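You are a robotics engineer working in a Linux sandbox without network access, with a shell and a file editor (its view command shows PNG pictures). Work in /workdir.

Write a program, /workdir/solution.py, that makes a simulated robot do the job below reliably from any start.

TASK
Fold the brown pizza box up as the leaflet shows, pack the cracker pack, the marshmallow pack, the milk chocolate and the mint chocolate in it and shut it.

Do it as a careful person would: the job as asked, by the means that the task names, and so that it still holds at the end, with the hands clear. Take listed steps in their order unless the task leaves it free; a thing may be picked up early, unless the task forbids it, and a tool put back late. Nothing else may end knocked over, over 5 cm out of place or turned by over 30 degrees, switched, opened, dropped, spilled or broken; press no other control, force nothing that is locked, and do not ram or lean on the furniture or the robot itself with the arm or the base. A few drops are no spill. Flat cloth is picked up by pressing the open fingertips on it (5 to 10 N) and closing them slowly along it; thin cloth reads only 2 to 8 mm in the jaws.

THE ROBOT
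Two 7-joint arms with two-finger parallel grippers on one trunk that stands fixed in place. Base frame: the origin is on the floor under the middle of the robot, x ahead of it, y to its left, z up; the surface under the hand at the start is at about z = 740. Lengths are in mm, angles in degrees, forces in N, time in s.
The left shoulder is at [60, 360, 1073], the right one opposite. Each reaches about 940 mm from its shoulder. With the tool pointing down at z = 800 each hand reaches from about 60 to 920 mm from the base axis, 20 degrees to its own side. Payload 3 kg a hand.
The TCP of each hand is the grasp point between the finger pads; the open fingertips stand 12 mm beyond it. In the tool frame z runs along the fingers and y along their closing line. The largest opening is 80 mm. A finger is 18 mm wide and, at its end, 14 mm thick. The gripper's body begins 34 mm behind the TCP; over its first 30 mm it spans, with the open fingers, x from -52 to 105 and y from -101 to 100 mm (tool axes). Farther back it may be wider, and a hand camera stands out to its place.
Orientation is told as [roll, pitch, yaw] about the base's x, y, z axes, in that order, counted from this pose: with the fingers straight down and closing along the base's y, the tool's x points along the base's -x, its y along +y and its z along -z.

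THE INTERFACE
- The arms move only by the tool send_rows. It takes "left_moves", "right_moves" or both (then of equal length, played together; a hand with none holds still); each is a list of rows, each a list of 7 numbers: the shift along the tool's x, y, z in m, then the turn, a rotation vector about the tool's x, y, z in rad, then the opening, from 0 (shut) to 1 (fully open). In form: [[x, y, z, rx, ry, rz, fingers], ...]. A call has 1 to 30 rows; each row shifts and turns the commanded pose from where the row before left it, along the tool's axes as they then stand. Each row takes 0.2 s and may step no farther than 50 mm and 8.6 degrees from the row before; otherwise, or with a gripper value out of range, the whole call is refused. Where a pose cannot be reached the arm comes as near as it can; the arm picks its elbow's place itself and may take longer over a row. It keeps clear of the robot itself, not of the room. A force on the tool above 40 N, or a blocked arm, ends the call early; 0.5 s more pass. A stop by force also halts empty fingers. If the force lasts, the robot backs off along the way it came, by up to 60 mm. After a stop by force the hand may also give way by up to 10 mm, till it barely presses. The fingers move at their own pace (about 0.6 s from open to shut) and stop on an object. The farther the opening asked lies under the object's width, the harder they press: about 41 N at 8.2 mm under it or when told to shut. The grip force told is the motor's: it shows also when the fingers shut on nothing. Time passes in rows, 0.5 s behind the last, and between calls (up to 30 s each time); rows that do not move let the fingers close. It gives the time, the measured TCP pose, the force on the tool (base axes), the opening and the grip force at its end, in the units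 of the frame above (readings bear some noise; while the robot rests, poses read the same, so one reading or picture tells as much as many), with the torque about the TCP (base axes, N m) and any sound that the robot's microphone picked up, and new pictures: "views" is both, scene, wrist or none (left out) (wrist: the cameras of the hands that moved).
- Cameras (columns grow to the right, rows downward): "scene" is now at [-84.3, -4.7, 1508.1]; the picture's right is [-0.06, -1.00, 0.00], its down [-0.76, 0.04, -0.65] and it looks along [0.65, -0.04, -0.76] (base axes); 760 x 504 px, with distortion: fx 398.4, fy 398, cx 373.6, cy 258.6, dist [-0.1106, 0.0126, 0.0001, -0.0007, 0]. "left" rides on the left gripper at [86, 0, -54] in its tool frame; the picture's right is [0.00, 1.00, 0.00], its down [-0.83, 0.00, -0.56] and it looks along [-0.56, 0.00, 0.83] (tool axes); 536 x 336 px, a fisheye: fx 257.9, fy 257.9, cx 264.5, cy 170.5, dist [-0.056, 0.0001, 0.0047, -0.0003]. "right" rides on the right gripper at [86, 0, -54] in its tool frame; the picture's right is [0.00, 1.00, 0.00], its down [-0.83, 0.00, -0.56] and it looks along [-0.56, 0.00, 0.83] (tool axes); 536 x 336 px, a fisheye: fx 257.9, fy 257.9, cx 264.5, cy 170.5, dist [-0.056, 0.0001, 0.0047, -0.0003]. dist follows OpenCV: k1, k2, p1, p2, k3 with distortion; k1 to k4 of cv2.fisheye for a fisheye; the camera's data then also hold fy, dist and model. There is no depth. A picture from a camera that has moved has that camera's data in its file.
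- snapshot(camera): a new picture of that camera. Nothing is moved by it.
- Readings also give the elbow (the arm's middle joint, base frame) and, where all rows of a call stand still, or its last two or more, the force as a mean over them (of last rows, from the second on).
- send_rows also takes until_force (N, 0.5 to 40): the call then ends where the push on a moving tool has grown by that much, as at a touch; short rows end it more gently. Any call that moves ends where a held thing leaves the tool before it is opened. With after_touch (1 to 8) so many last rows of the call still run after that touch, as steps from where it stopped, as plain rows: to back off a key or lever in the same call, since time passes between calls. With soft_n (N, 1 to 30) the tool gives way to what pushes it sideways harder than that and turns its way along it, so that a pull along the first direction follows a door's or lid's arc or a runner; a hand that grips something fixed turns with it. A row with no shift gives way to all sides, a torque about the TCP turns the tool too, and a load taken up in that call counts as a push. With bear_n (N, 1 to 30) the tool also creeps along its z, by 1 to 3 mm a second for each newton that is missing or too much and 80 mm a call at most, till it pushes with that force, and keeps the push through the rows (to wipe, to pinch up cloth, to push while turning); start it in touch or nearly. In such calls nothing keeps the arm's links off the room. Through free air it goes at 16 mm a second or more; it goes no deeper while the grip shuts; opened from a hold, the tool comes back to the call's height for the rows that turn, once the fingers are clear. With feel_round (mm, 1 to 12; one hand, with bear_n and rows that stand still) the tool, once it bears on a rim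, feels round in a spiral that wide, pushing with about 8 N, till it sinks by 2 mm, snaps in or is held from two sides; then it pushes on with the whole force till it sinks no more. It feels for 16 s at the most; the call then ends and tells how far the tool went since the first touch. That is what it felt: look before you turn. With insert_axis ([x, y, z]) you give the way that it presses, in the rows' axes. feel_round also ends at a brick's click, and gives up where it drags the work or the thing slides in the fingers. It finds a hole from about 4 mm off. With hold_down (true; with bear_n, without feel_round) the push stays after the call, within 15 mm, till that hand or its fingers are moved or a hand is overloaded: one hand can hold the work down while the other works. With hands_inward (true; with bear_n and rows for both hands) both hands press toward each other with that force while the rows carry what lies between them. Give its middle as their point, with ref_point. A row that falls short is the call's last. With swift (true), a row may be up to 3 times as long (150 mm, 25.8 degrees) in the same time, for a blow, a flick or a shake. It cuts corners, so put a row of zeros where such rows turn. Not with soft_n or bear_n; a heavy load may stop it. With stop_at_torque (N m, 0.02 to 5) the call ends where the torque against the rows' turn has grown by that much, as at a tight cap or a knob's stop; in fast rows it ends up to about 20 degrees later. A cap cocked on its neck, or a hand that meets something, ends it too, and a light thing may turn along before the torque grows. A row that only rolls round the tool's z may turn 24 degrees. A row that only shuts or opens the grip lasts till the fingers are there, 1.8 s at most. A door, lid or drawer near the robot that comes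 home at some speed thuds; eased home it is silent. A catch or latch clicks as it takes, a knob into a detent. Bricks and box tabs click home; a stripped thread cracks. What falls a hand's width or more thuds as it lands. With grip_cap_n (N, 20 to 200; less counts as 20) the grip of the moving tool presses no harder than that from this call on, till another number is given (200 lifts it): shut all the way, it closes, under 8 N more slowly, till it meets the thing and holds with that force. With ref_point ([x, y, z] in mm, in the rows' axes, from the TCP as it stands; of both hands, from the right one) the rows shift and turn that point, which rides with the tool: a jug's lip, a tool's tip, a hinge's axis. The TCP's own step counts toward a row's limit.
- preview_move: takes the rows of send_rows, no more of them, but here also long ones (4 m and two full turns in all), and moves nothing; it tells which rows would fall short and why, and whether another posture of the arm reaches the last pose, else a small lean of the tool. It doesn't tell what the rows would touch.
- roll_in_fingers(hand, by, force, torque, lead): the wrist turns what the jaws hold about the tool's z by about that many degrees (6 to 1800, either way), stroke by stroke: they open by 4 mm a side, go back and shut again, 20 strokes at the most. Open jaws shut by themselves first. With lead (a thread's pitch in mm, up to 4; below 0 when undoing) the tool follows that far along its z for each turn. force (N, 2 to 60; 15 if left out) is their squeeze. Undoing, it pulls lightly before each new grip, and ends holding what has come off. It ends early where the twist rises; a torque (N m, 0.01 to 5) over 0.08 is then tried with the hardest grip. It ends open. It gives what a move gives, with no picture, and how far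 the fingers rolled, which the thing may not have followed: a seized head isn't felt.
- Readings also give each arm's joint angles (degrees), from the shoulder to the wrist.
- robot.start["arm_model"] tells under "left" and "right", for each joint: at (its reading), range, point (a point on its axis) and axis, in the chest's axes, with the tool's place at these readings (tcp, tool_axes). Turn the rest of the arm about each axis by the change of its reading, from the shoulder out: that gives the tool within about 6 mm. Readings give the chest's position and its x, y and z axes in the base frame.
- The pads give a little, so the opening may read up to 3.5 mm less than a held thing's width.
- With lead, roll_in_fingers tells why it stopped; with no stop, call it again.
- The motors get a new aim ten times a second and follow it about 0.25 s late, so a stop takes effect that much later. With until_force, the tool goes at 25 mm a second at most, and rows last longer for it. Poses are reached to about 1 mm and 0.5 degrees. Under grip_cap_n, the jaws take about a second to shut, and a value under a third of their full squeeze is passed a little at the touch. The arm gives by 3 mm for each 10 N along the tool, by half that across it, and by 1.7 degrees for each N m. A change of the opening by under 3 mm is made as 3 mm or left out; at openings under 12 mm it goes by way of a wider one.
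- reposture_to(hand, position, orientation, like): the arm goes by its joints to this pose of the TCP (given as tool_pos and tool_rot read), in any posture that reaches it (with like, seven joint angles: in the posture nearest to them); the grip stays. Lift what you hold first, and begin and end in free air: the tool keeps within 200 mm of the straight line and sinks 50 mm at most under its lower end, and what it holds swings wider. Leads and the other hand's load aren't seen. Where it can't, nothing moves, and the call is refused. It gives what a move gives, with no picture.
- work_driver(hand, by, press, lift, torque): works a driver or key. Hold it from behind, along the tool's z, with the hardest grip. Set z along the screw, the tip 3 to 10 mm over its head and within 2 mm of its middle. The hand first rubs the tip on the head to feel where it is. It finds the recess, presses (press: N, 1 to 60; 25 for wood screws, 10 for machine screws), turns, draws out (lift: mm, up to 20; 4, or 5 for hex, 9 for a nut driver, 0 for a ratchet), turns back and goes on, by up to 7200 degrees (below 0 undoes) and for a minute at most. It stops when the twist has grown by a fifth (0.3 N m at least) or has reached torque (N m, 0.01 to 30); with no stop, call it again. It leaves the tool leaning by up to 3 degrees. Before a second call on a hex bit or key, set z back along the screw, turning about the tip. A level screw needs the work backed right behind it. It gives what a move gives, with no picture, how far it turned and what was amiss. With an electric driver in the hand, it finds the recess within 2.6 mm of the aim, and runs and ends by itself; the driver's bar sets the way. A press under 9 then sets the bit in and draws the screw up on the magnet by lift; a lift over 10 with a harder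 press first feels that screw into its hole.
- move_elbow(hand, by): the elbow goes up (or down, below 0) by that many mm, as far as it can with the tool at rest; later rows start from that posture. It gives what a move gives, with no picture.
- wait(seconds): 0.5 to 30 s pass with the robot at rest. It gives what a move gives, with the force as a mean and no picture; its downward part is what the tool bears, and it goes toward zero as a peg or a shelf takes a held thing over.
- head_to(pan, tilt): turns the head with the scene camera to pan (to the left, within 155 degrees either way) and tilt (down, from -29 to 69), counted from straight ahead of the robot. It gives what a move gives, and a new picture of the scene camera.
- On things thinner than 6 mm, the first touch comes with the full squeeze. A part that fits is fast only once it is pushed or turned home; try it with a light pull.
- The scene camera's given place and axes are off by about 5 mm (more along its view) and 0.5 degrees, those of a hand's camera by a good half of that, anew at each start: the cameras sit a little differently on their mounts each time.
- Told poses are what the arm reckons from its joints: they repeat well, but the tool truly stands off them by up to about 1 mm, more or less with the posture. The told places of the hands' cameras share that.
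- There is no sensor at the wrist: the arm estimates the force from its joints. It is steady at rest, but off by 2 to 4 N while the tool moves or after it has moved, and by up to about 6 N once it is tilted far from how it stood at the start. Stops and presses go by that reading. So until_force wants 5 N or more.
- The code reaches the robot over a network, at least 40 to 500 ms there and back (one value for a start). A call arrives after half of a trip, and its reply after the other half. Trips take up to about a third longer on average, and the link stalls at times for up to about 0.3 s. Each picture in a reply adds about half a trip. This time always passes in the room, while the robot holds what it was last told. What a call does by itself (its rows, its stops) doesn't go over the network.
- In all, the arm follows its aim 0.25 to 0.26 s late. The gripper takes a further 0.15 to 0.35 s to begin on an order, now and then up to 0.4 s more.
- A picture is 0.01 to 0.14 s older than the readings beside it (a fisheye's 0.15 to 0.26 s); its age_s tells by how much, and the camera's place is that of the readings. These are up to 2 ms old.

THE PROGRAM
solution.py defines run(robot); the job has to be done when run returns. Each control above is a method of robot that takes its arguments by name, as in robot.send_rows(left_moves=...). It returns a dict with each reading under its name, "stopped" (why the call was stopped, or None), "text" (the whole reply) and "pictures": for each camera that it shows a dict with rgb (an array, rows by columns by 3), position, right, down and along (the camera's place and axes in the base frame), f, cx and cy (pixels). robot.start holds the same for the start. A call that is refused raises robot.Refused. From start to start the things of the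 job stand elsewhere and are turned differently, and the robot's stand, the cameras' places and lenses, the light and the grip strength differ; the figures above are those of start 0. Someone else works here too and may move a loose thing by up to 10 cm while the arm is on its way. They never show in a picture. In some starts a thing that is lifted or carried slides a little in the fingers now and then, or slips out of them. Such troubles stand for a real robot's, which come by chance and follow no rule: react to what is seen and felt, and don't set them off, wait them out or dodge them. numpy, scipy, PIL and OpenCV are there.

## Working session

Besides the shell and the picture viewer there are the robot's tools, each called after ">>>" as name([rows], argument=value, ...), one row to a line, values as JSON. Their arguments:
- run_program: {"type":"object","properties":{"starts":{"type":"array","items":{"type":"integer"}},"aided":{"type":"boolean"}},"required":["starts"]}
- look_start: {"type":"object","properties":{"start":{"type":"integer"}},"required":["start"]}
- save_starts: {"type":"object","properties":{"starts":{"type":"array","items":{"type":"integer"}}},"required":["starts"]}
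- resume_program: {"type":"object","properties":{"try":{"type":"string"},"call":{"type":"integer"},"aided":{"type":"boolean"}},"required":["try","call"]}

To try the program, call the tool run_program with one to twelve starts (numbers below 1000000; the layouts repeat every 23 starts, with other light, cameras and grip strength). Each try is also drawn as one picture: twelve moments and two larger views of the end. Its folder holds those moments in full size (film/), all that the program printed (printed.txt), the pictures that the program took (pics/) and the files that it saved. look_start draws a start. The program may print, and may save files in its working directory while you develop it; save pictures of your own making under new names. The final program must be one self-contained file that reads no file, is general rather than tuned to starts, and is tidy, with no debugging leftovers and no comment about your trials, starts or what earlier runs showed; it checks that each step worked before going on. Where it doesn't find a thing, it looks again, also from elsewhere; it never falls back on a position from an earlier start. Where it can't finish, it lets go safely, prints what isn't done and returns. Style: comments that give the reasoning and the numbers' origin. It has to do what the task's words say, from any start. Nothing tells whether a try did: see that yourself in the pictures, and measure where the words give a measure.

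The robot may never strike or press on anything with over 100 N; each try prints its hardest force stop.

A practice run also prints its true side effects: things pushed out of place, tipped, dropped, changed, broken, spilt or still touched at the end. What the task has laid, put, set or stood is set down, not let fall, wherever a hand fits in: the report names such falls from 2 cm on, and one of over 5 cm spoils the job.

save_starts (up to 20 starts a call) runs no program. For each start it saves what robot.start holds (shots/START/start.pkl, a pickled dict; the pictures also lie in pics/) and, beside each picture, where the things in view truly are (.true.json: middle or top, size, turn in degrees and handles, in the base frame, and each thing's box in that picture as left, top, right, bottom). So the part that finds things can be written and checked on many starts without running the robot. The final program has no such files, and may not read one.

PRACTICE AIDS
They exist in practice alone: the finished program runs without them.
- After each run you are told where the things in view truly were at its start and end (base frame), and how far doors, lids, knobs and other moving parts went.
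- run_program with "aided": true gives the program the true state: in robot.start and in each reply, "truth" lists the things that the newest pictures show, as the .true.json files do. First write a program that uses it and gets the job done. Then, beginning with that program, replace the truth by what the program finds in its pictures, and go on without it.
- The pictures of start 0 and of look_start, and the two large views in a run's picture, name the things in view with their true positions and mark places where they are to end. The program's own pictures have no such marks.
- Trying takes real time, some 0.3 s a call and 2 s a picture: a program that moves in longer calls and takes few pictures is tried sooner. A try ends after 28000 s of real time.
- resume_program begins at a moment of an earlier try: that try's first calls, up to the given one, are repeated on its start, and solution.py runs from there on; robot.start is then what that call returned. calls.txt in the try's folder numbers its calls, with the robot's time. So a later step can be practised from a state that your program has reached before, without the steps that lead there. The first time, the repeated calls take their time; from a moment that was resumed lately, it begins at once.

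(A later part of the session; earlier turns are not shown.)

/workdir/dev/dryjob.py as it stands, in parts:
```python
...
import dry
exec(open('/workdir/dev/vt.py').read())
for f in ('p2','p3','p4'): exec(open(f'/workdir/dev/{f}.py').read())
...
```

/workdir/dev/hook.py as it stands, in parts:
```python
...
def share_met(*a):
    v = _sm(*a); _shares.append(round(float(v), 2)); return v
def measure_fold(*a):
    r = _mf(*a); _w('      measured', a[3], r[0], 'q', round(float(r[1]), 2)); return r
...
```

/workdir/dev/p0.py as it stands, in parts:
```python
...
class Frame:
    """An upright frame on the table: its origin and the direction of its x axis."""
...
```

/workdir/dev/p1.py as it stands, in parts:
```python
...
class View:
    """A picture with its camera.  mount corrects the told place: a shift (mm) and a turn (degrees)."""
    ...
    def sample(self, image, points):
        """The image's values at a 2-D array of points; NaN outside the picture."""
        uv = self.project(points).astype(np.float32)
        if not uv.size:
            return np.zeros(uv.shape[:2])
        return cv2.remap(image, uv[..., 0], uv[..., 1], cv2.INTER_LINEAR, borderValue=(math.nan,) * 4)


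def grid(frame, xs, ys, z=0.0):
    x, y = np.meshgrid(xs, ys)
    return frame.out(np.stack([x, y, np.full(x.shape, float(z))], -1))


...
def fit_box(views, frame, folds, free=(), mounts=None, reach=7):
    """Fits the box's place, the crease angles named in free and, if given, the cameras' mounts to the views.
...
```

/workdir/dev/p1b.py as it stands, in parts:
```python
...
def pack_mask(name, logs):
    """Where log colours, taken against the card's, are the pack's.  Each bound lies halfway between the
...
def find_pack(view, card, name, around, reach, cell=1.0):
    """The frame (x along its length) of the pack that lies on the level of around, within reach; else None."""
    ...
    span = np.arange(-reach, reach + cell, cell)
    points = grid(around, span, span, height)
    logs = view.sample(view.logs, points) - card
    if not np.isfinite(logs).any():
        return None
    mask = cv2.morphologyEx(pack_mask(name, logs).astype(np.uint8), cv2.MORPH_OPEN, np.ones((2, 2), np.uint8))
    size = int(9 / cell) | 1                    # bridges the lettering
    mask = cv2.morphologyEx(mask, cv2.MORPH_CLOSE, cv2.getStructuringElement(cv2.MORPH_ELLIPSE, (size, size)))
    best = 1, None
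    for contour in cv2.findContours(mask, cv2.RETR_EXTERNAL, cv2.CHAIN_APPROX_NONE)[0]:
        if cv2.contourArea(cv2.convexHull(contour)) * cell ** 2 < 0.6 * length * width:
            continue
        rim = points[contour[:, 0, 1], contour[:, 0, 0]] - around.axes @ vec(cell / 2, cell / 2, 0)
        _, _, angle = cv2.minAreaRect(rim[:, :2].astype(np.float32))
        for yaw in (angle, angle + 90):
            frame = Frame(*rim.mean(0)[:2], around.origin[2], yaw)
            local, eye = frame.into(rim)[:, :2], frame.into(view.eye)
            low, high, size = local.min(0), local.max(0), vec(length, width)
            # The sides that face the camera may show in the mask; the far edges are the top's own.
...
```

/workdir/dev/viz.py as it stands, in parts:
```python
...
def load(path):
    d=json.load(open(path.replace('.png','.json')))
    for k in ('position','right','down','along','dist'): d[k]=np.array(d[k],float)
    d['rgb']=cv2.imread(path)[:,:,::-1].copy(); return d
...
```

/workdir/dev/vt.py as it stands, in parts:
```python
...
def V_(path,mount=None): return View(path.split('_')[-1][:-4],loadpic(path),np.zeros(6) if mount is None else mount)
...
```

```bash
cd /workdir && sed -n '/>> fold_wings/,/>> fold_flap/p' runs/049_start6/log.txt | grep -v -E "snapshot|reposture|MOVED|box \[|measured|->" | cut -c1-130
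```

```text
  >> fold_wings
    >> fold_pair wing
      >> keep_place
      >> raise_rims
192 t436 L7R7 | [-127, 226, 73] F[0, 0, -1] o0.0 | [128, 227, 72] F[0, -1, -1] o0.0 
        >> feel_table
193 t438 L3R3 | [-127, 227, 17] F[-1, 0, -1] o0.0 | [128, 227, 17] F[0, -1, 0] o0.0 
194 t440 L9R9 | [-127, 227, 13] F[0, 0, 0] o0.0 | [128, 227, 13] F[1, -3, 3] o0.0 
        >> buckle
195 t442 L2R2 | [-125, 226, 14] F[0, 0, -1] o0.0 | [127, 227, 14] F[1, -2, 0] o0.0 
196 t444 L7R7 | [-121, 227, 14] F[-3, -1, -1] o0.0 | [123, 228, 14] F[3, 0, -1] o0.0 
197 t446 L3R3 | [-121, 228, 14] F[-6, -1, 0] o0.0 | [122, 227, 14] F[6, 0, -1] o0.0 
198 t447 L2R2 | [-121, 228, 14] F[-8, 1, 0] o0.0 | [122, 227, 14] F[8, -1, 0] o0.0 
199 t449 L5R5 | [-121, 228, 21] F[-7, -1, -2] o0.0 | [122, 228, 20] F[7, 0, -1] o0.0 
200 t451 L7R7 | [-121, 228, 20] F[-14, 0, -2] o0.0 | [122, 228, 20] F[15, -1, -2] o0.0 
201 t453 L4R4 | [-120, 229, 20] F[-19, -1, -1] o0.0 | [122, 229, 20] F[21, -1, -1] o0.0 
202 t454 L2R2 | [-120, 229, 20] F[-22, -1, 0] o0.0 | [122, 229, 20] F[22, -2, -1] o0.0 
203 t455 L1R1 | [-120, 229, 20] F[-22, -1, 0] o0.0 | [122, 229, 20] F[24, -1, -1] o0.0 
204 t460 L20R20 | [-102, 229, 48] F[-13, -1, 8] o0.0 | [104, 229, 48] F[11, -4, 10] o0.0 
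205 t462 L6R6 | [-116, 227, 36] F[1, 0, -1] o0.0 | [117, 227, 36] F[-1, -1, -1] o0.0 
206 t464 L3R3 | [-122, 227, 40] F[0, 0, -2] o0.0 | [124, 227, 40] F[-1, -3, -1] o0.0 
207 t465 L2R2 | [-128, 227, 36] F[1, 0, -1] o0.0 | [129, 227, 36] F[0, -2, 0] o0.0 
208 t467 L6R6 | [-120, 227, 17] F[0, 1, -2] o0.0 | [122, 227, 17] F[0, -2, 0] o0.0 
209 t469 L3R3 | [-119, 227, 22] F[-2, 1, -2] o0.0 | [120, 227, 22] F[2, -2, 1] o0.0 
        >> push_over left
210 t476 L30 | [-60, 227, 30] F[-3, -1, 2] o0.0 | [122, 227, 23] F[5, -1, 2] o0.0 
211 t477 L3 | [-56, 227, 26] F[-2, -1, 3] o0.0 | [122, 227, 23] F[5, -1, 2] o0.0 
212 t481 wait  | [-56, 227, 26] F[-2, -1, 3] o0.0 | [121, 227, 23] F[5, -1, 2] o0.0 
213 t484 L9 | [-82, 226, 43] F[1, 0, 0] o0.0 | [120, 227, 22] F[1, -1, 1] o0.0 
214 t486 L6 | [-84, 227, 22] F[0, 0, -1] o0.0 | [120, 227, 22] F[1, -2, 1] o0.0 
        >> push_over right
215 t493 R30 | [-86, 228, 23] F[-3, 1, 0] o0.0 | [63, 228, 29] F[6, -2, 0] o0.0 
216 t494 R3 | [-85, 227, 23] F[-2, 0, 0] o0.0 | [59, 228, 24] F[5, -2, 0] o0.0 
217 t498 wait  | [-85, 227, 23] F[-2, 0, 0] o0.0 | [59, 228, 24] F[5, -2, 0] o0.0 
218 t501 R9 | [-84, 227, 23] F[1, 0, 1] o0.0 | [84, 228, 44] F[1, -2, -1] o0.0 
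219 t503 R6 | [-85, 227, 22] F[-2, -1, 1] o0.0 | [88, 228, 22] F[4, -2, 2] o0.0 
220 t506 L8R8 | [-128, 227, 27] F[3, -1, 2] o0.0 | [129, 226, 26] F[0, 0, 0] o0.0 
221 t507 L2R2 | [-129, 227, 102] F[0, 0, -2] o0.0 | [130, 228, 103] F[1, 0, 1] o0.0 
      >> rims_stand
        >> look
222 t508 L1R1 | [-128, 227, 121] F[1, 0, -1] o0.0 | [130, 228, 120] F[1, -1, -1] o0.0 
223 t511 L6R6 | [-130, 40, 233] F[1, 0, -2] o80.0 | [130, 41, 233] F[0, 0, 0] o80.0 
          >> locate
        >> measure left wing
        >> measure right wing
      >> keep_place
        >> clamp
228 t522 L14 | [-80, 0, 91] F[1, -1, -1] o34.5 | [176, 17, 232] F[2, 0, -1] o80.0 
229 t523 L4 | [-80, 0, 31] F[1, 0, 0] o34.5 | [176, 17, 232] F[2, 0, -1] o80.0 
230 t525 L2 | [-80, 0, 31] F[2, 0, 0] o2.6 | [176, 17, 232] F[2, 0, -1] o80.0 
        >> drag
231 t528 L8 | [-34, 0, 31] F[0, 1, -1] o2.6 | [176, 17, 232] F[1, 0, -1] o80.0 
232 t530 L2 | [-80, 0, 31] F[0, 1, -1] o33.6 | [126, 46, 232] F[2, 0, -1] o80.0 
        >> look
233 t531 L3 | [-80, 1, 119] F[2, -1, -2] o33.6 | [126, 47, 232] F[1, 0, -1] o80.0 
234 t533 L4R4 | [-130, 40, 231] F[1, 0, -1] o80.0 | [130, 40, 232] F[0, 0, -1] o80.0 
          >> locate
      >> raise_rims
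239 t541 L7R7 | [-127, 228, 72] F[1, 0, -2] o0.0 | [128, 227, 73] F[1, 0, -1] o0.0 
        >> feel_table
240 t542 L3R3 | [-126, 227, 17] F[0, 0, 1] o0.0 | [127, 227, 17] F[0, -1, 0] o0.0 
241 t545 L9R9 | [-126, 228, 13] F[-1, -1, 1] o0.0 | [127, 227, 13] F[0, -1, 2] o0.0 
242 t548 L10 | [-84, 228, 20] F[0, 0, 0] o0.0 | [127, 227, 13] F[-1, -1, 2] o0.0 
243 t550 R4 | [-84, 227, 20] F[1, 0, -1] o0.0 | [121, 227, 17] F[1, 0, 0] o0.0 
244 t551 R3 | [-84, 227, 20] F[1, 0, -1] o0.0 | [119, 228, 23] F[0, 0, 0] o0.0 
        >> push_over right
245 t558 R30 | [-85, 228, 22] F[-3, 0, 1] o0.0 | [61, 227, 28] F[5, -1, 0] o0.0 
246 t559 R2 | [-84, 228, 22] F[-3, 1, 2] o0.0 | [58, 228, 23] F[4, -1, 0] o0.0 
247 t563 wait  | [-84, 228, 22] F[-3, 0, 2] o0.0 | [58, 228, 23] F[4, 0, 0] o0.0 
248 t566 R9 | [-84, 227, 21] F[1, 1, 2] o0.0 | [84, 228, 44] F[0, -1, 0] o0.0 
249 t568 R6 | [-84, 227, 21] F[0, 0, 2] o0.0 | [86, 227, 21] F[1, -1, 0] o0.0 
250 t571 L8R8 | [-127, 228, 25] F[3, -1, 2] o0.0 | [129, 227, 25] F[0, -1, 0] o0.0 
251 t572 L2R2 | [-128, 227, 102] F[1, 0, -2] o0.0 | [129, 227, 103] F[0, 0, -1] o0.0 
      >> rims_stand
        >> look
252 t573 L1R1 | [-128, 227, 120] F[1, 0, -1] o0.0 | [129, 227, 121] F[2, -1, -1] o0.0 
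253 t575 L6R6 | [-130, 40, 232] F[0, 1, -1] o79.8 | [131, 40, 232] F[1, -1, -1] o80.0 
          >> locate
        >> measure left wing
        >> measure right wing
      >> keep_place
        >> clamp
258 t586 L14 | [-79, 0, 92] F[1, 0, -1] o34.2 | [169, 12, 232] F[1, -1, -1] o80.0 
259 t588 L4 | [-79, 0, 32] F[0, -1, 0] o34.2 | [169, 12, 232] F[1, -1, 0] o80.0 
260 t589 L2 | [-79, 0, 31] F[1, -1, -1] o2.6 | [169, 12, 232] F[1, -1, 0] o80.0 
        >> drag
261 t591 L7 | [-42, 0, 32] F[-1, -1, -1] o2.6 | [169, 12, 232] F[1, -1, 0] o80.0 
262 t593 L2 | [-79, 1, 32] F[-1, -1, -1] o33.6 | [129, 40, 232] F[1, -1, 0] o80.0 
        >> look
263 t595 L3 | [-79, 0, 120] F[1, 2, -1] o33.6 | [129, 40, 232] F[1, 0, 0] o80.0 
264 t597 L4R4 | [-130, 41, 232] F[1, 0, -1] o80.0 | [129, 40, 232] F[1, -1, -1] o80.0 
          >> locate
      >> raise_rims
269 t604 L7R7 | [-127, 226, 72] F[-1, -1, 0] o0.0 | [127, 227, 73] F[0, -2, -1] o0.0 
        >> feel_table
270 t606 L3R3 | [-127, 226, 17] F[0, 0, -1] o0.0 | [127, 228, 17] F[0, -1, 0] o0.0 
271 t608 L9R9 | [-127, 227, 13] F[-1, 0, 2] o0.0 | [126, 227, 13] F[0, -2, 2] o0.0 
272 t611 L10 | [-85, 226, 20] F[-1, 0, 0] o0.0 | [126, 227, 13] F[0, -2, 3] o0.0 
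273 t614 R6 | [-85, 226, 20] F[-1, 0, 0] o0.0 | [117, 227, 24] F[1, -1, -1] o0.0 
274 t615 R3 | [-85, 226, 20] F[-1, 0, 0] o0.0 | [113, 227, 29] F[1, 0, -1] o0.0 
        >> push_over right
275 t622 R29 | [-86, 226, 21] F[-3, 0, 1] o0.0 | [56, 227, 26] F[2, 1, 5] o0.0 
276 t626 wait  | [-86, 226, 21] F[-3, 0, 1] o0.0 | [56, 227, 26] F[2, 1, 4] o0.0 
277 t628 R9 | [-85, 226, 20] F[0, 0, 0] o0.0 | [83, 227, 42] F[1, -1, 0] o0.0 
278 t631 R6 | [-85, 226, 20] F[0, 0, -1] o0.0 | [85, 227, 21] F[1, -1, 1] o0.0 
279 t633 L8R8 | [-128, 226, 24] F[2, 0, -1] o0.0 | [128, 226, 24] F[1, -1, -1] o0.0 
280 t634 L2R2 | [-128, 226, 102] F[1, 0, -1] o0.0 | [129, 227, 102] F[1, -1, -1] o0.0 
      >> rims_stand
        >> look
281 t636 L1R1 | [-128, 227, 119] F[2, 0, -2] o0.0 | [128, 227, 120] F[1, -1, -1] o0.0 
282 t638 L6R6 | [-129, 40, 232] F[1, 0, 0] o79.8 | [130, 40, 232] F[1, -2, -1] o79.8 
          >> locate
        >> measure left wing
        >> measure right wing
  >> fold_flap
```

```bash
cd /workdir && sed -n '/>> set_out/,$p' runs/049_start11/log.txt | cut -c1-190 | sed -n 50,135p
```

```text
36 t67 R4 | [43, -643, 300] F[0, 3, 0] o80.1 | [-278, -46, 50] F[-2, 1, -2] o29.4 
      MOVED milk chocolate [865, -150, 778] [770, 93, 779] since 36 tilt 0
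37 t70 R15 | [43, -643, 300] F[0, 3, 0] o80.1 | [-216, -300, 50] F[-2, 0, 1] o29.4 
      MOVED milk chocolate [770, 93, 779] [771, 93, 754] since 37 tilt 0
38 t71 R3 | [43, -643, 300] F[0, 3, 0] o80.1 | [-216, -300, 25] F[0, 1, 0] o29.4 
39 t72 R2 | [43, -643, 300] F[0, 2, 0] o80.1 | [-216, -300, 20] F[0, 0, 0] o29.4 
40 t74 R3 | [43, -643, 300] F[0, 3, 0] o80.1 | [-216, -300, 20] F[0, 0, 0] o37.4 
41 t75 R4 | [43, -643, 300] F[0, 2, 0] o80.1 | [-216, -300, 64] F[-1, -1, 0] o37.4 
42 t76 R1 | [43, -643, 300] F[0, 2, 0] o80.1 | [-216, -300, 104] F[-1, 0, -1] o79.8 
        >> see_packs right
43 snapshot right
       cracker pack [873, -15, 128] err [-3.5, -0.7, -0.1] z 751.0
       marshmallow pack [691, 81, 121] err [-1.5, -0.7, 0.0] z 752.0
       milk chocolate [771, 94, -145] err [-0.2, 0.4, -0.4] z 748.0
       mint chocolate [602, 79, 35] err [-0.6, -1.4, 0.2] z 748.0
      >> move_pack cracker pack
        >> pick cracker pack
44 t79 R2 | [43, -643, 300] F[0, 2, 0] o80.1 | [-216, -299, 161] F[-1, 0, 0] o79.8 
45 t82 reposture_to right | [43, -643, 300] F[1, 3, 0] o80.1 | [149, 150, 300] F[-2, 0, -1] o79.8 [-5, -22, -1, 146, 0, 55, -6] 
46 t87 reposture_to left | [-284, -210, 174] F[-1, 0, 0] o80.1 | [148, 150, 300] F[-2, -1, 0] o79.8 [-10, 72, 52, 68, -38, 21, -203]  LIMl7=-203
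47 t89 L4 | [-284, -210, 104] F[0, 1, 0] o73.1 | [148, 150, 300] F[-2, -1, 0] o79.8  LIMl7=-206
          >> see_packs left
48 snapshot left
       cracker pack [874, -18, 128] err [-0.0, -2.2, -0.1] z 751.0
       marshmallow pack [691, 81, 121] err [-1.5, -0.7, 0.0] z 752.0
       milk chocolate [771, 94, -145] err [-0.2, 0.4, -0.4] z 748.0
       mint chocolate [602, 79, 35] err [-0.6, -1.4, 0.2] z 748.0
49 t90 L4 | [-284, -206, 51] F[1, 1, 1] o73.1 | [148, 150, 300] F[-2, -1, 0] o79.8  LIMl7=-210
50 t92 L7 | [-283, -206, 19] F[0, 1, -2] o73.1 | [148, 150, 300] F[-2, -1, 0] o79.8  LIMl2=96 LIMl7=-208
51 t94 L1 | [-284, -206, 18] F[0, 1, -2] o54.2 | [148, 150, 300] F[-2, -1, 0] o79.8  LIMl2=96 LIMl7=-208
        >> lay_aside cracker pack
      MOVED cracker pack [874, -18, 751] [875, -18, 782] since 51 tilt 0
52 t96 L4 | [-284, -206, 50] F[0, 2, -2] o54.2 | [148, 150, 300] F[-2, -1, 0] o79.8  LIMl2=91 LIMl7=-205
      MOVED cracker pack [875, -18, 782] [858, 31, 783] since 52 tilt 0
53 t98 L14 | [-278, -259, 50] F[-1, 1, 0] o54.2 | [148, 150, 300] F[-1, -1, 0] o79.8   4 (row 4: joint 2, 7 at its end (1 is at the shoulder); short by 15.0 mm and 2.0 degrees) LIMl2=98 LIMl
54 t99 L5 | [-276, -264, 51] F[0, 0, -1] o54.2 | [148, 150, 300] F[-2, 0, 0] o79.8   1 (row 1: joint 2, 7 at its end (1 is at the shoulder); short by 32.0 mm and 4.0 degrees) LIMl2=98 LIMl7=
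   !! lay_aside Trouble('a pose is out of reach')
   !! move_pack Trouble('a pose is out of reach')
   !! clear_packs Trouble('a pose is out of reach')
    >> let_go
      MOVED cracker pack [856, 36, 783] [854, 36, 770] since 54 tilt 0
55 t100 L7 | [-274, -264, 38] F[0, 0, -2] o54.2 | [148, 150, 300] F[-2, 0, 0] o79.8  w 4 (row 4: joint 2, 7 at its end (1 is at the shoulder); short by 6.0 mm and 1.0 degrees) LIMl2=99 LIMl7
      MOVED cracker pack [854, 36, 770] [854, 36, 751] since 55 tilt 0
56 t102 L3R3 | [-274, -264, 38] F[0, 0, -1] o80.1 | [148, 150, 300] F[-1, 0, 0] o79.8  LIMl2=99 LIMl7=-209
57 t103 L5R5 | [-259, -296, 73] F[-1, 1, -1] o80.1 | [148, 151, 300] F[-1, 0, 0] o79.8  LIMl7=-206
    >> look
58 t104 L2 | [-259, -296, 120] F[0, 1, 1] o80.1 | [148, 150, 300] F[-2, 0, 0] o79.8  LIMl7=-204
59 t107 L9R9 | [-34, -74, 232] F[-1, 2, 0] o80.1 | [131, 40, 233] F[-1, 1, 0] o79.8 
60 t109 reposture_to left | [-33, -75, 232] F[0, 2, -1] o80.1 | [130, 40, 233] F[-2, -1, 0] o79.8 [6, 73, 80, 61, -71, 90, -107] 
61 t113 reposture_to right | [-33, -75, 232] F[0, 1, -1] o80.1 | [130, 40, 232] F[-2, 0, -1] o79.8 [-102, 34, 112, 147, -40, 54, 32] 
62 snapshot left
63 snapshot right
      >> locate
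63 t113 ['set_out'] box [597, -231, -172] err [-0.9, 2.1, -0.5] share [0.84] true {} est {}
    >> clear_packs
      >> move_pack cracker pack
        >> pick cracker pack
64 t119 reposture_to right | [-34, -74, 232] F[-1, 1, -1] o80.1 | [148, 151, 300] F[-2, -1, -1] o79.8 [-6, -22, 0, 146, 0, 55, -6] 
65 t122 reposture_to left | [-276, -219, 174] F[0, 2, 0] o80.1 | [148, 151, 300] F[-1, -1, -2] o79.8 [-14, 72, 55, 72, -44, 21, -199] 
66 t123 L4 | [-277, -218, 103] F[1, 1, -1] o73.1 | [148, 151, 300] F[-2, 0, -1] o79.8  LIMl7=-202
          >> see_packs left
67 snapshot left
       cracker pack [852, 33, 122] err [1.5, -3.1, 0.6] z 751.0
       marshmallow pack [691, 81, 121] err [-1.5, -0.7, 0.0] z 752.0
       milk chocolate [771, 94, -145] err [-0.2, 0.4, -0.4] z 748.0
       mint chocolate [602, 79, 35] err [-0.6, -1.4, 0.2] z 748.0
68 t124 L1 | [-288, -227, 104] F[0, 2, -1] o73.1 | [148, 151, 300] F[-1, -1, -1] o79.8  LIMl7=-209
          >> see_packs left
69 snapshot left
       cracker pack [852, 33, 122] err [1.5, -3.1, 0.6] z 751.0
       marshmallow pack [691, 81, 121] err [-1.5, -0.7, 0.0] z 752.0
       milk chocolate [771, 94, -145] err [-0.2, 0.4, -0.4] z 748.0
       mint chocolate [602, 79, 35] err [-0.6, -1.4, 0.2] z 748.0
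          >> find_packs
70 t125 L2 | [-289, -228, 160] F[0, 0, -2] o73.1 | [148, 151, 300] F[-2, 0, -1] o79.8  LIMl7=-206
71 t131 reposture_to left | [43, -642, 300] F[-1, 1, 0] o73.1 | [148, 151, 300] F[-1, -1, 0] o79.8 [-7, -22, 1, 146, 0, 55, -6] 
72 snapshot scene
       cracker pack [852, 37, 124] err [-2.4, -1.3, -0.7] z 751.0
       marshmallow pack [691, 81, 121] err [-1.5, -0.7, 0.0] z 752.0
       milk chocolate [771, 94, -145] err [-0.2, 0.4, -0.4] z 748.0
       mint chocolate [602, 79, 35] err [-0.6, -1.4, 0.2] z 748.0
73 t134 reposture_to left | [-288, -233, 174] F[-1, 1, -2] o73.1 | [148, 151, 300] F[-2, 0, -1] o79.8 [7, 57, 20, 70, 30, 24, 112]  LIMl7=112
74 t136 L4 | [-288, -233, 104] F[-1, 1, -1] o73.1 | [148, 151, 300] F[-1, 0, 0] o79.8 
          >> see_packs left
75 snapshot left
       cracker pack [852, 37, 124] err [-2.4, -1.3, -0.7] z 751.0
```

```bash
cd /workdir && ls runs/049_start11/pics | head -40 | tr '\n' ' '; cat dev/mont.py | head -30; sed -n '/>> set_out/,$p' runs/049_start11/log.txt | grep -v "       m" | cut -c1-170 | sed -n 105,135p
```

```text
000_left.json 000_left.png 000_right.json 000_right.png 000_scene.json 000_scene.png 003_scene.json 003_scene.png 004_scene.json 004_scene.png 009_left.json 009_left.png 010_right.json 010_right.png 014_left.json 014_left.png 015_right.json 015_right.png 021_right.json 021_right.png 035_right.json 035_right.png 040_right.json 040_right.png 054_right.json 054_right.png 061_left.json 061_left.png 079_left.json 079_left.png 080_right.json 080_right.png 085_left.json 085_left.png 087_left.json 087_left.png 091_scene.json 091_scene.png 094_left.json 094_left.png import sys,glob,cv2,numpy as np
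# usage: mont.py [run-prefix|last] pattern cols scale [idx...]
run=sorted(glob.glob('/workdir/runs/*'))[-1] if sys.argv[1]=='last' else sorted(glob.glob('/workdir/runs/'+sys.argv[1]+'*'))[-1]
fs=sorted(glob.glob(run+'/'+sys.argv[2])); cols=int(sys.argv[3]); sc=float(sys.argv[4])
print(len(fs),'files')
crop=None; idx=[]
for a in sys.argv[5:]:
    if ',' in a: crop=[int(v) for v in a.split(',')]
    elif ':' in a: idx+=list(range(len(fs)))[slice(*[int(v) if v else None for v in a.split(':')])]
    else: idx.append(int(a))
if idx: fs=[fs[i] for i in idx]
ims=[]
for f in fs:
    im=cv2.imread(f)
    if crop: im=im[crop[1]:crop[3],crop[0]:crop[2]]
    if ('left' in f.split('/')[-1] or 'right' in f.split('/')[-1]) and '/pics/' in f: im=im[::-1,::-1]
    im=cv2.resize(im,None,fx=sc,fy=sc,interpolation=cv2.INTER_CUBIC if sc>1 else cv2.INTER_AREA)
    cv2.putText(im,f.split('/')[-1][:-4],(3,14),0,0.5,(0,255,255),1); ims.append(im)
H=max(i.shape[0] for i in ims); Wd=max(i.shape[1] for i in ims)
out=np.zeros((H*((len(ims)+cols-1)//cols),Wd*cols,3),np.uint8)
for k,i in enumerate(ims): out[k//cols*H:k//cols*H+i.shape[0],k%cols*Wd:k%cols*Wd+i.shape[1]]=i
cv2.imwrite('/tmp/a.png',out)
72 snapshot scene
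       cracker pack [852, 37, 124] err [-2.4, -1.3, -0.7] z 751.0
73 t134 reposture_to left | [-288, -233, 174] F[-1, 1, -2] o73.1 | [148, 151, 300] F[-2, 0, -1] o79.8 [7, 57, 20, 70, 30, 24, 112]  LIMl7=112
74 t136 L4 | [-288, -233, 104] F[-1, 1, -1] o73.1 | [148, 151, 300] F[-1, 0, 0] o79.8 
          >> see_packs left
75 snapshot left
       cracker pack [852, 37, 124] err [-2.4, -1.3, -0.7] z 751.0
          >> find_packs
76 t137 L2 | [-288, -233, 160] F[0, 2, -2] o73.1 | [148, 151, 300] F[-1, 0, 1] o79.8 
77 t140 reposture_to left | [43, -643, 300] F[-1, 2, -1] o73.1 | [148, 151, 300] F[0, 0, -1] o79.8 [-6, -22, 0, 146, 0, 55, -6] 
78 snapshot scene
       cracker pack [852, 37, 123] err [-2.4, -0.9, -0.2] z 751.0
79 t144 reposture_to left | [-288, -233, 173] F[-1, 2, 0] o73.1 | [148, 151, 300] F[-1, 0, 0] o79.8 [6, 57, 22, 70, 28, 23, 113]  LIMl7=113
80 t145 L4 | [-288, -232, 105] F[0, 0, -1] o73.1 | [148, 151, 300] F[-1, 0, 0] o79.8 
          >> see_packs left
81 snapshot left
       cracker pack [852, 37, 123] err [-2.4, -0.9, -0.2] z 751.0
          >> find_packs
82 t146 L2 | [-287, -232, 161] F[0, 0, -1] o73.1 | [148, 151, 300] F[0, -1, -1] o79.8 
83 t150 reposture_to left | [43, -643, 300] F[0, 2, 0] o73.1 | [148, 151, 300] F[-1, 0, 1] o79.8 [-6, -22, 1, 146, 0, 55, -6] 
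84 snapshot scene
       cracker pack [852, 37, 124] err [-2.4, -1.3, -0.7] z 751.0
85 t154 reposture_to left | [-287, -232, 174] F[1, 2, 0] o73.1 | [148, 151, 300] F[0, -1, -1] o79.8 [8, 57, 20, 70, 31, 23, 112]  LIMl7=112
86 t155 L4 | [-288, -233, 104] F[0, 1, 1] o73.1 | [148, 151, 300] F[0, -1, 0] o79.8 
          >> see_packs left
87 snapshot left
       cracker pack [852, 37, 124] err [-2.4, -1.3, -0.7] z 751.0
          >> find_packs
88 t156 L2 | [-288, -233, 160] F[0, 2, 1] o73.1 | [148, 151, 300] F[-2, 0, 0] o79.8 
89 t160 reposture_to left | [43, -642, 300] F[0, 1, -1] o73.1 | [148, 151, 300] F[-1, 0, -1] o79.8 [-6, -22, 0, 146, 0, 55, -6] 
90 snapshot scene
```

```bash
cd /workdir && python3 dev/mont.py 049_start11 'pics/*left.png' 2 1.2 3 5 6 7
```

```text
43 files
```

View /tmp/a.png

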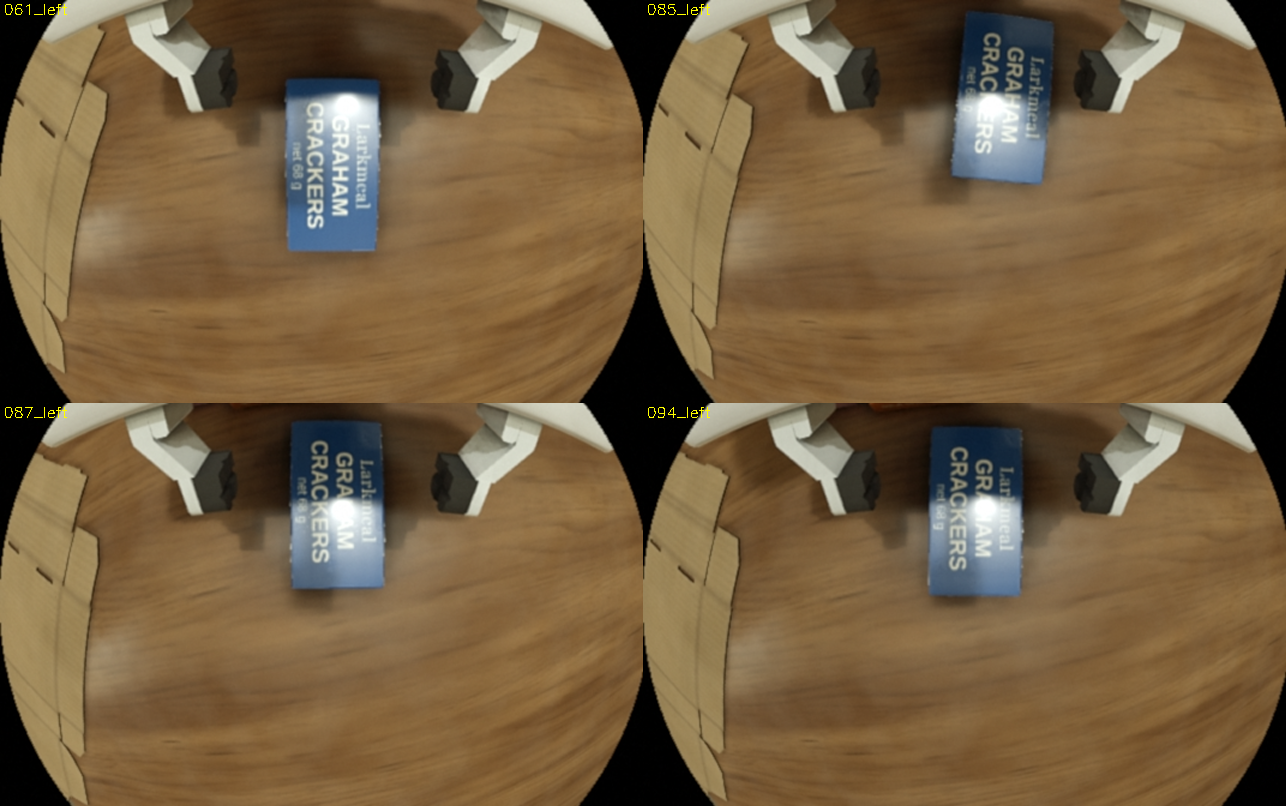

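```bash
cd /workdir && cat dev/vt.py | head -40; cat runs/049_start11/pics/087_left.json | head -c 700; ls runs/049_start11 runs/049_start11/pics | grep -c true
```

```text
import sys,glob,json,time; sys.path.insert(0,'/workdir/dev')
for f in ('p0','p1','p1b'): exec(open(f'/workdir/dev/{f}.py').read())
np.set_printoptions(precision=2,suppress=True,linewidth=170)
def loadpic(path):
    d=json.load(open(path.replace('.png','.json'))); d['rgb']=cv2.imread(path)[:,:,::-1].copy(); return d
def V_(path,mount=None): return View(path.split('_')[-1][:-4],loadpic(path),np.zeros(6) if mount is None else mount)
def truth(n): return {t['name']:t for c in ('scene','left','right') for t in json.load(open(f'/workdir/shots/{n%23}/pics/000_{c}.true.json'))['things']}
def tframe(n):
    t=truth(n); b=t['brown pizza box']
    piv = {'front wall': (0, -84), 'back wall': (0, 84), 'left side': (-79, 2), 'right side': (79, 2),'lid':(0,133),'lid flap':(0,292),'wall top': (0, -132), 'inner wall': (0, -139)}
    P=[(complex(*v),complex(*t['brown pizza box '+k]['pivot'][:2])) for k,v in piv.items() if 'brown pizza box '+k in t]+[(0,complex(*b['centre'][:2]))]
    a,q=np.array(P).T; r=np.sum((q-q.mean())*np.conj(a-a.mean())); r/=abs(r); o=q.mean()-r*a.mean()
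    return Frame(o.real,o.imag,740,np.degrees(np.angle(r)))
def err(f,t): return np.r_[t.into(f.origin)[:2],wrap(f.yaw-t.yaw)]
def overlay(v,frame,folds,sc=2,reach=2.5):
    im=cv2.resize(np.ascontiguousarray(v.picture['rgb'][:,:,::-1]),None,fx=sc,fy=sc,interpolation=cv2.INTER_CUBIC)
    w,s,n=visible_marks(frame.into(v.eye),fold_up(folds)); e=find_edges(v,frame,folds,reach)
    for k,(u,vv) in zip(w,v.project(frame.out(s))): cv2.circle(im,(int(round((u+.5)*sc-.5)),int(round((vv+.5)*sc-.5))),1,(0,255,0) if k in e['which'] else (0,0,255),-1)
    return im
{"position": [864.6, 12.9, 943.9], "right": [-0.8439, -0.5364, 0.0061], "down": [-0.5284, 0.8293, -0.1823], "along": [0.0928, -0.157, -0.9833], "f": 257.9, "cx": 264.5, "cy": 170.5, "fy": 257.9, "dist": [-0.056, 0.0001, 0.0047, -0.0003], "model": "fisheye", "age_s": 0.165}0
```

```bash
cd /workdir && cat > /tmp/t5.py <<'EOF'
exec(open('/workdir/dev/vt.py').read())
import pickle
L=pickle.load(open('/workdir/runs/049_start11/looks.pkl','rb'))[0]
ims=[]
for n in ('061','085','087','094'):
    v=V_(f'/workdir/runs/049_start11/pics/{n}_left.png',L['mounts']['left'])
    fr=Frame(860,15,740,124); span=np.arange(-100,101.)
    logs=v.sample(v.logs,grid(fr,span,span,22))-L['card']['left']
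    m=pack_mask('cracker pack',logs)
    rgb=np.nan_to_num(np.exp(logs+L['card']['left'])).clip(0,255).astype(np.uint8)[:,:,::-1]
    ims.append(np.vstack([rgb,np.repeat(m[...,None]*np.uint8(255),3,2)]))
    f=find_pack(v,L['card']['left'],'cracker pack',fr,170); print(n,f and (f.origin,f.yaw))
cv2.imwrite('/tmp/a.png',cv2.resize(np.hstack(ims),None,fx=1.5,fy=1.5))
EOF
python3 /tmp/t5.py
```

```text
061 (array([874.3 , -18.78, 740.  ]), 128.26787185668945)
085 (array([852.35,  33.28, 740.  ]), 122.36336898803711)
087 None
094 None
```

View /tmp/a.png

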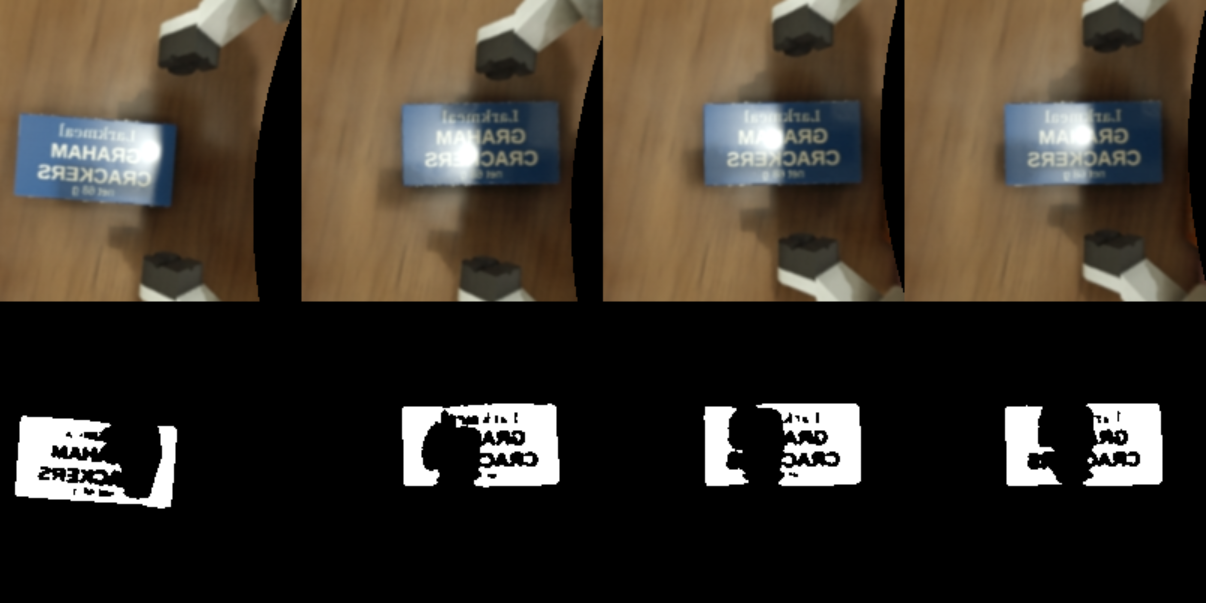

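```bash
cd /workdir/dev && python3 - <<'EOF'
def sub(path, a, b):
    s = open(path).read()
    assert s.count(a) == 1, (path, a[:60], s.count(a))
    open(path, 'w').write(s.replace(a, b))
sub('p1b.py', """    best = 1, None
    for contour in cv2.findContours(mask, cv2.RETR_EXTERNAL, cv2.CHAIN_APPROX_NONE)[0]:
""", """    patches = sorted(cv2.findContours(mask, cv2.RETR_EXTERNAL, cv2.CHAIN_APPROX_NONE)[0], key=cv2.contourArea)[-6:]
    patches = [patch for patch in patches if cv2.contourArea(patch) * cell ** 2 > 0.04 * length * width]
    best = 1, None
    # Glare may cut a pack's patch in two.
    for contour in patches + [np.concatenate(pair) for pair in itertools.combinations(patches, 2)]:
""")
EOF
cd .. && python3 /tmp/t5.py; cat > /tmp/t6.py <<'EOF'
exec(open('/workdir/dev/vt.py').read())
import pickle
for run in ('049_start21','049_start0','049_start6','047_start1','046_start17','047_start0','047_start6'):
    for l in pickle.load(open(f'/workdir/runs/{run}/looks.pkl','rb')):
        if l['step'][:1]!=['fold_front']: continue
        views=[View(n,p,l['mounts'][n]) for n,p in l['pics']]; fr=Frame(*l['box'])
        L={**l['folds'],'front':90,'top':86,'inner':94}
        tr={k[16:]:round(t['now']) for k,t in l['truth'].items() if k[16:] in ('front wall','wall top','inner wall')}
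        out=[]
        for st in ({},dict(front=45,top=50,inner=62),dict(front=60,top=50,inner=62)):
            f,fo,c=fit_box(views,fr,{**L,'left side':83 if st else 89,'right side':83 if st else 89,**st}); out.append((round(share_met(c),2),[int(sum(c[k][i] for k in ('front','top','inner'))) for i in (0,1)]))
        print(run,l['n'],tr,out,'inner',measure_fold(views,fr,L,'inner',range(0,112,3)),'top',measure_fold(views,fr,L,'top',range(60,112,3)),'front',measure_fold(views,fr,L,'front',range(0,112,3)),'sprung',measure_fold(views,fr,{**L,'top':50,'inner':62},'front',range(30,76,3)))
EOF
python3 /tmp/t6.py | sed -e 's/np.float64//g' -e 's/\(0\.[0-9][0-9]\)[0-9]*/\1/g'
```

```text
061 (array([874.3 , -18.78, 740.  ]), 128.26787185668945)
085 (array([852.35,  33.28, 740.  ]), 122.36336898803711)
087 (array([852.83,  33.68, 740.  ]), 124.00000762939453)
094 (array([852.83,  33.68, 740.  ]), 123.99995803833008)
049_start21 217 {'inner wall': 62, 'wall top': 48} [((0.57), [32, 199]), ((0.63), [4, 71]), ((0.67), [5, 91])] inner (99, (0.48)) top (90, (0.47)) front (93, (0.36)) sprung (48, (0.31))
049_start21 232 {'inner wall': 62, 'wall top': 52, 'front wall': 47} [((0.59), [63, 201]), ((0.63), [11, 62]), ((0.66), [5, 87])] inner (102, (0.45)) top (96, (0.50)) front (90, (0.32)) sprung (48, (0.33))
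049_start21 247 {'inner wall': 62, 'wall top': 52, 'front wall': 45} [((0.67), [99, 200]), ((0.7), [23, 63]), ((0.68), [3, 89])] inner (102, (0.47)) top (96, (0.49)) front (90, (0.46)) sprung (45, (0.37))
049_start21 262 {'inner wall': 62, 'wall top': 54, 'front wall': 41} [((0.66), [75, 198]), ((0.65), [10, 62]), ((0.66), [2, 89])] inner (102, (0.52)) top (96, (0.48)) front (87, (0.42)) sprung (42, (0.23))
049_start0 192 {'wall top': 89, 'inner wall': 90, 'front wall': 89} [((0.76), [147, 197]), ((0.6), [4, 64]), ((0.58), [3, 141])] inner (93, (0.61)) top (84, (0.56)) front (90, (0.64)) sprung (45, (0.34))
049_start6 191 {'front wall': 90, 'wall top': 81, 'inner wall': 98} [((0.82), [136, 172]), ((0.65), [6, 64]), ((0.62), [4, 141])] inner (93, (0.75)) top (87, (0.70)) front (90, (0.68)) sprung (45, (0.27))
047_start1 206 {'front wall': 89, 'inner wall': 93, 'wall top': 86} [((0.73), [64, 123]), ((0.6), [7, 63]), ((0.59), [0, 120])] inner (93, (0.49)) top (111, (0.74)) front (90, (0.45)) sprung (45, (0.31))
046_start17 181 {'front wall': 89, 'wall top': 87, 'inner wall': 92} [((0.84), [133, 149]), ((0.67), [4, 64]), ((0.64), [1, 141])] inner (93, (0.82)) top (111, (0.79)) front (90, (0.60)) sprung (45, (0.32))
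047_start0 201 {'wall top': 82, 'inner wall': 97, 'front wall': 90} [((0.79), [107, 123]), ((0.62), [10, 61]), ((0.57), [3, 140])] inner (93, (0.63)) top (111, (0.63)) front (90, (0.72)) sprung (45, (0.34))
047_start6 205 {'front wall': 89, 'wall top': 87, 'inner wall': 92} [((0.77), [92, 148]), ((0.62), [6, 63]), ((0.59), [1, 141])] inner (93, (0.76)) top (84, (0.70)) front (90, (0.41)) sprung (45, (0.27))
```

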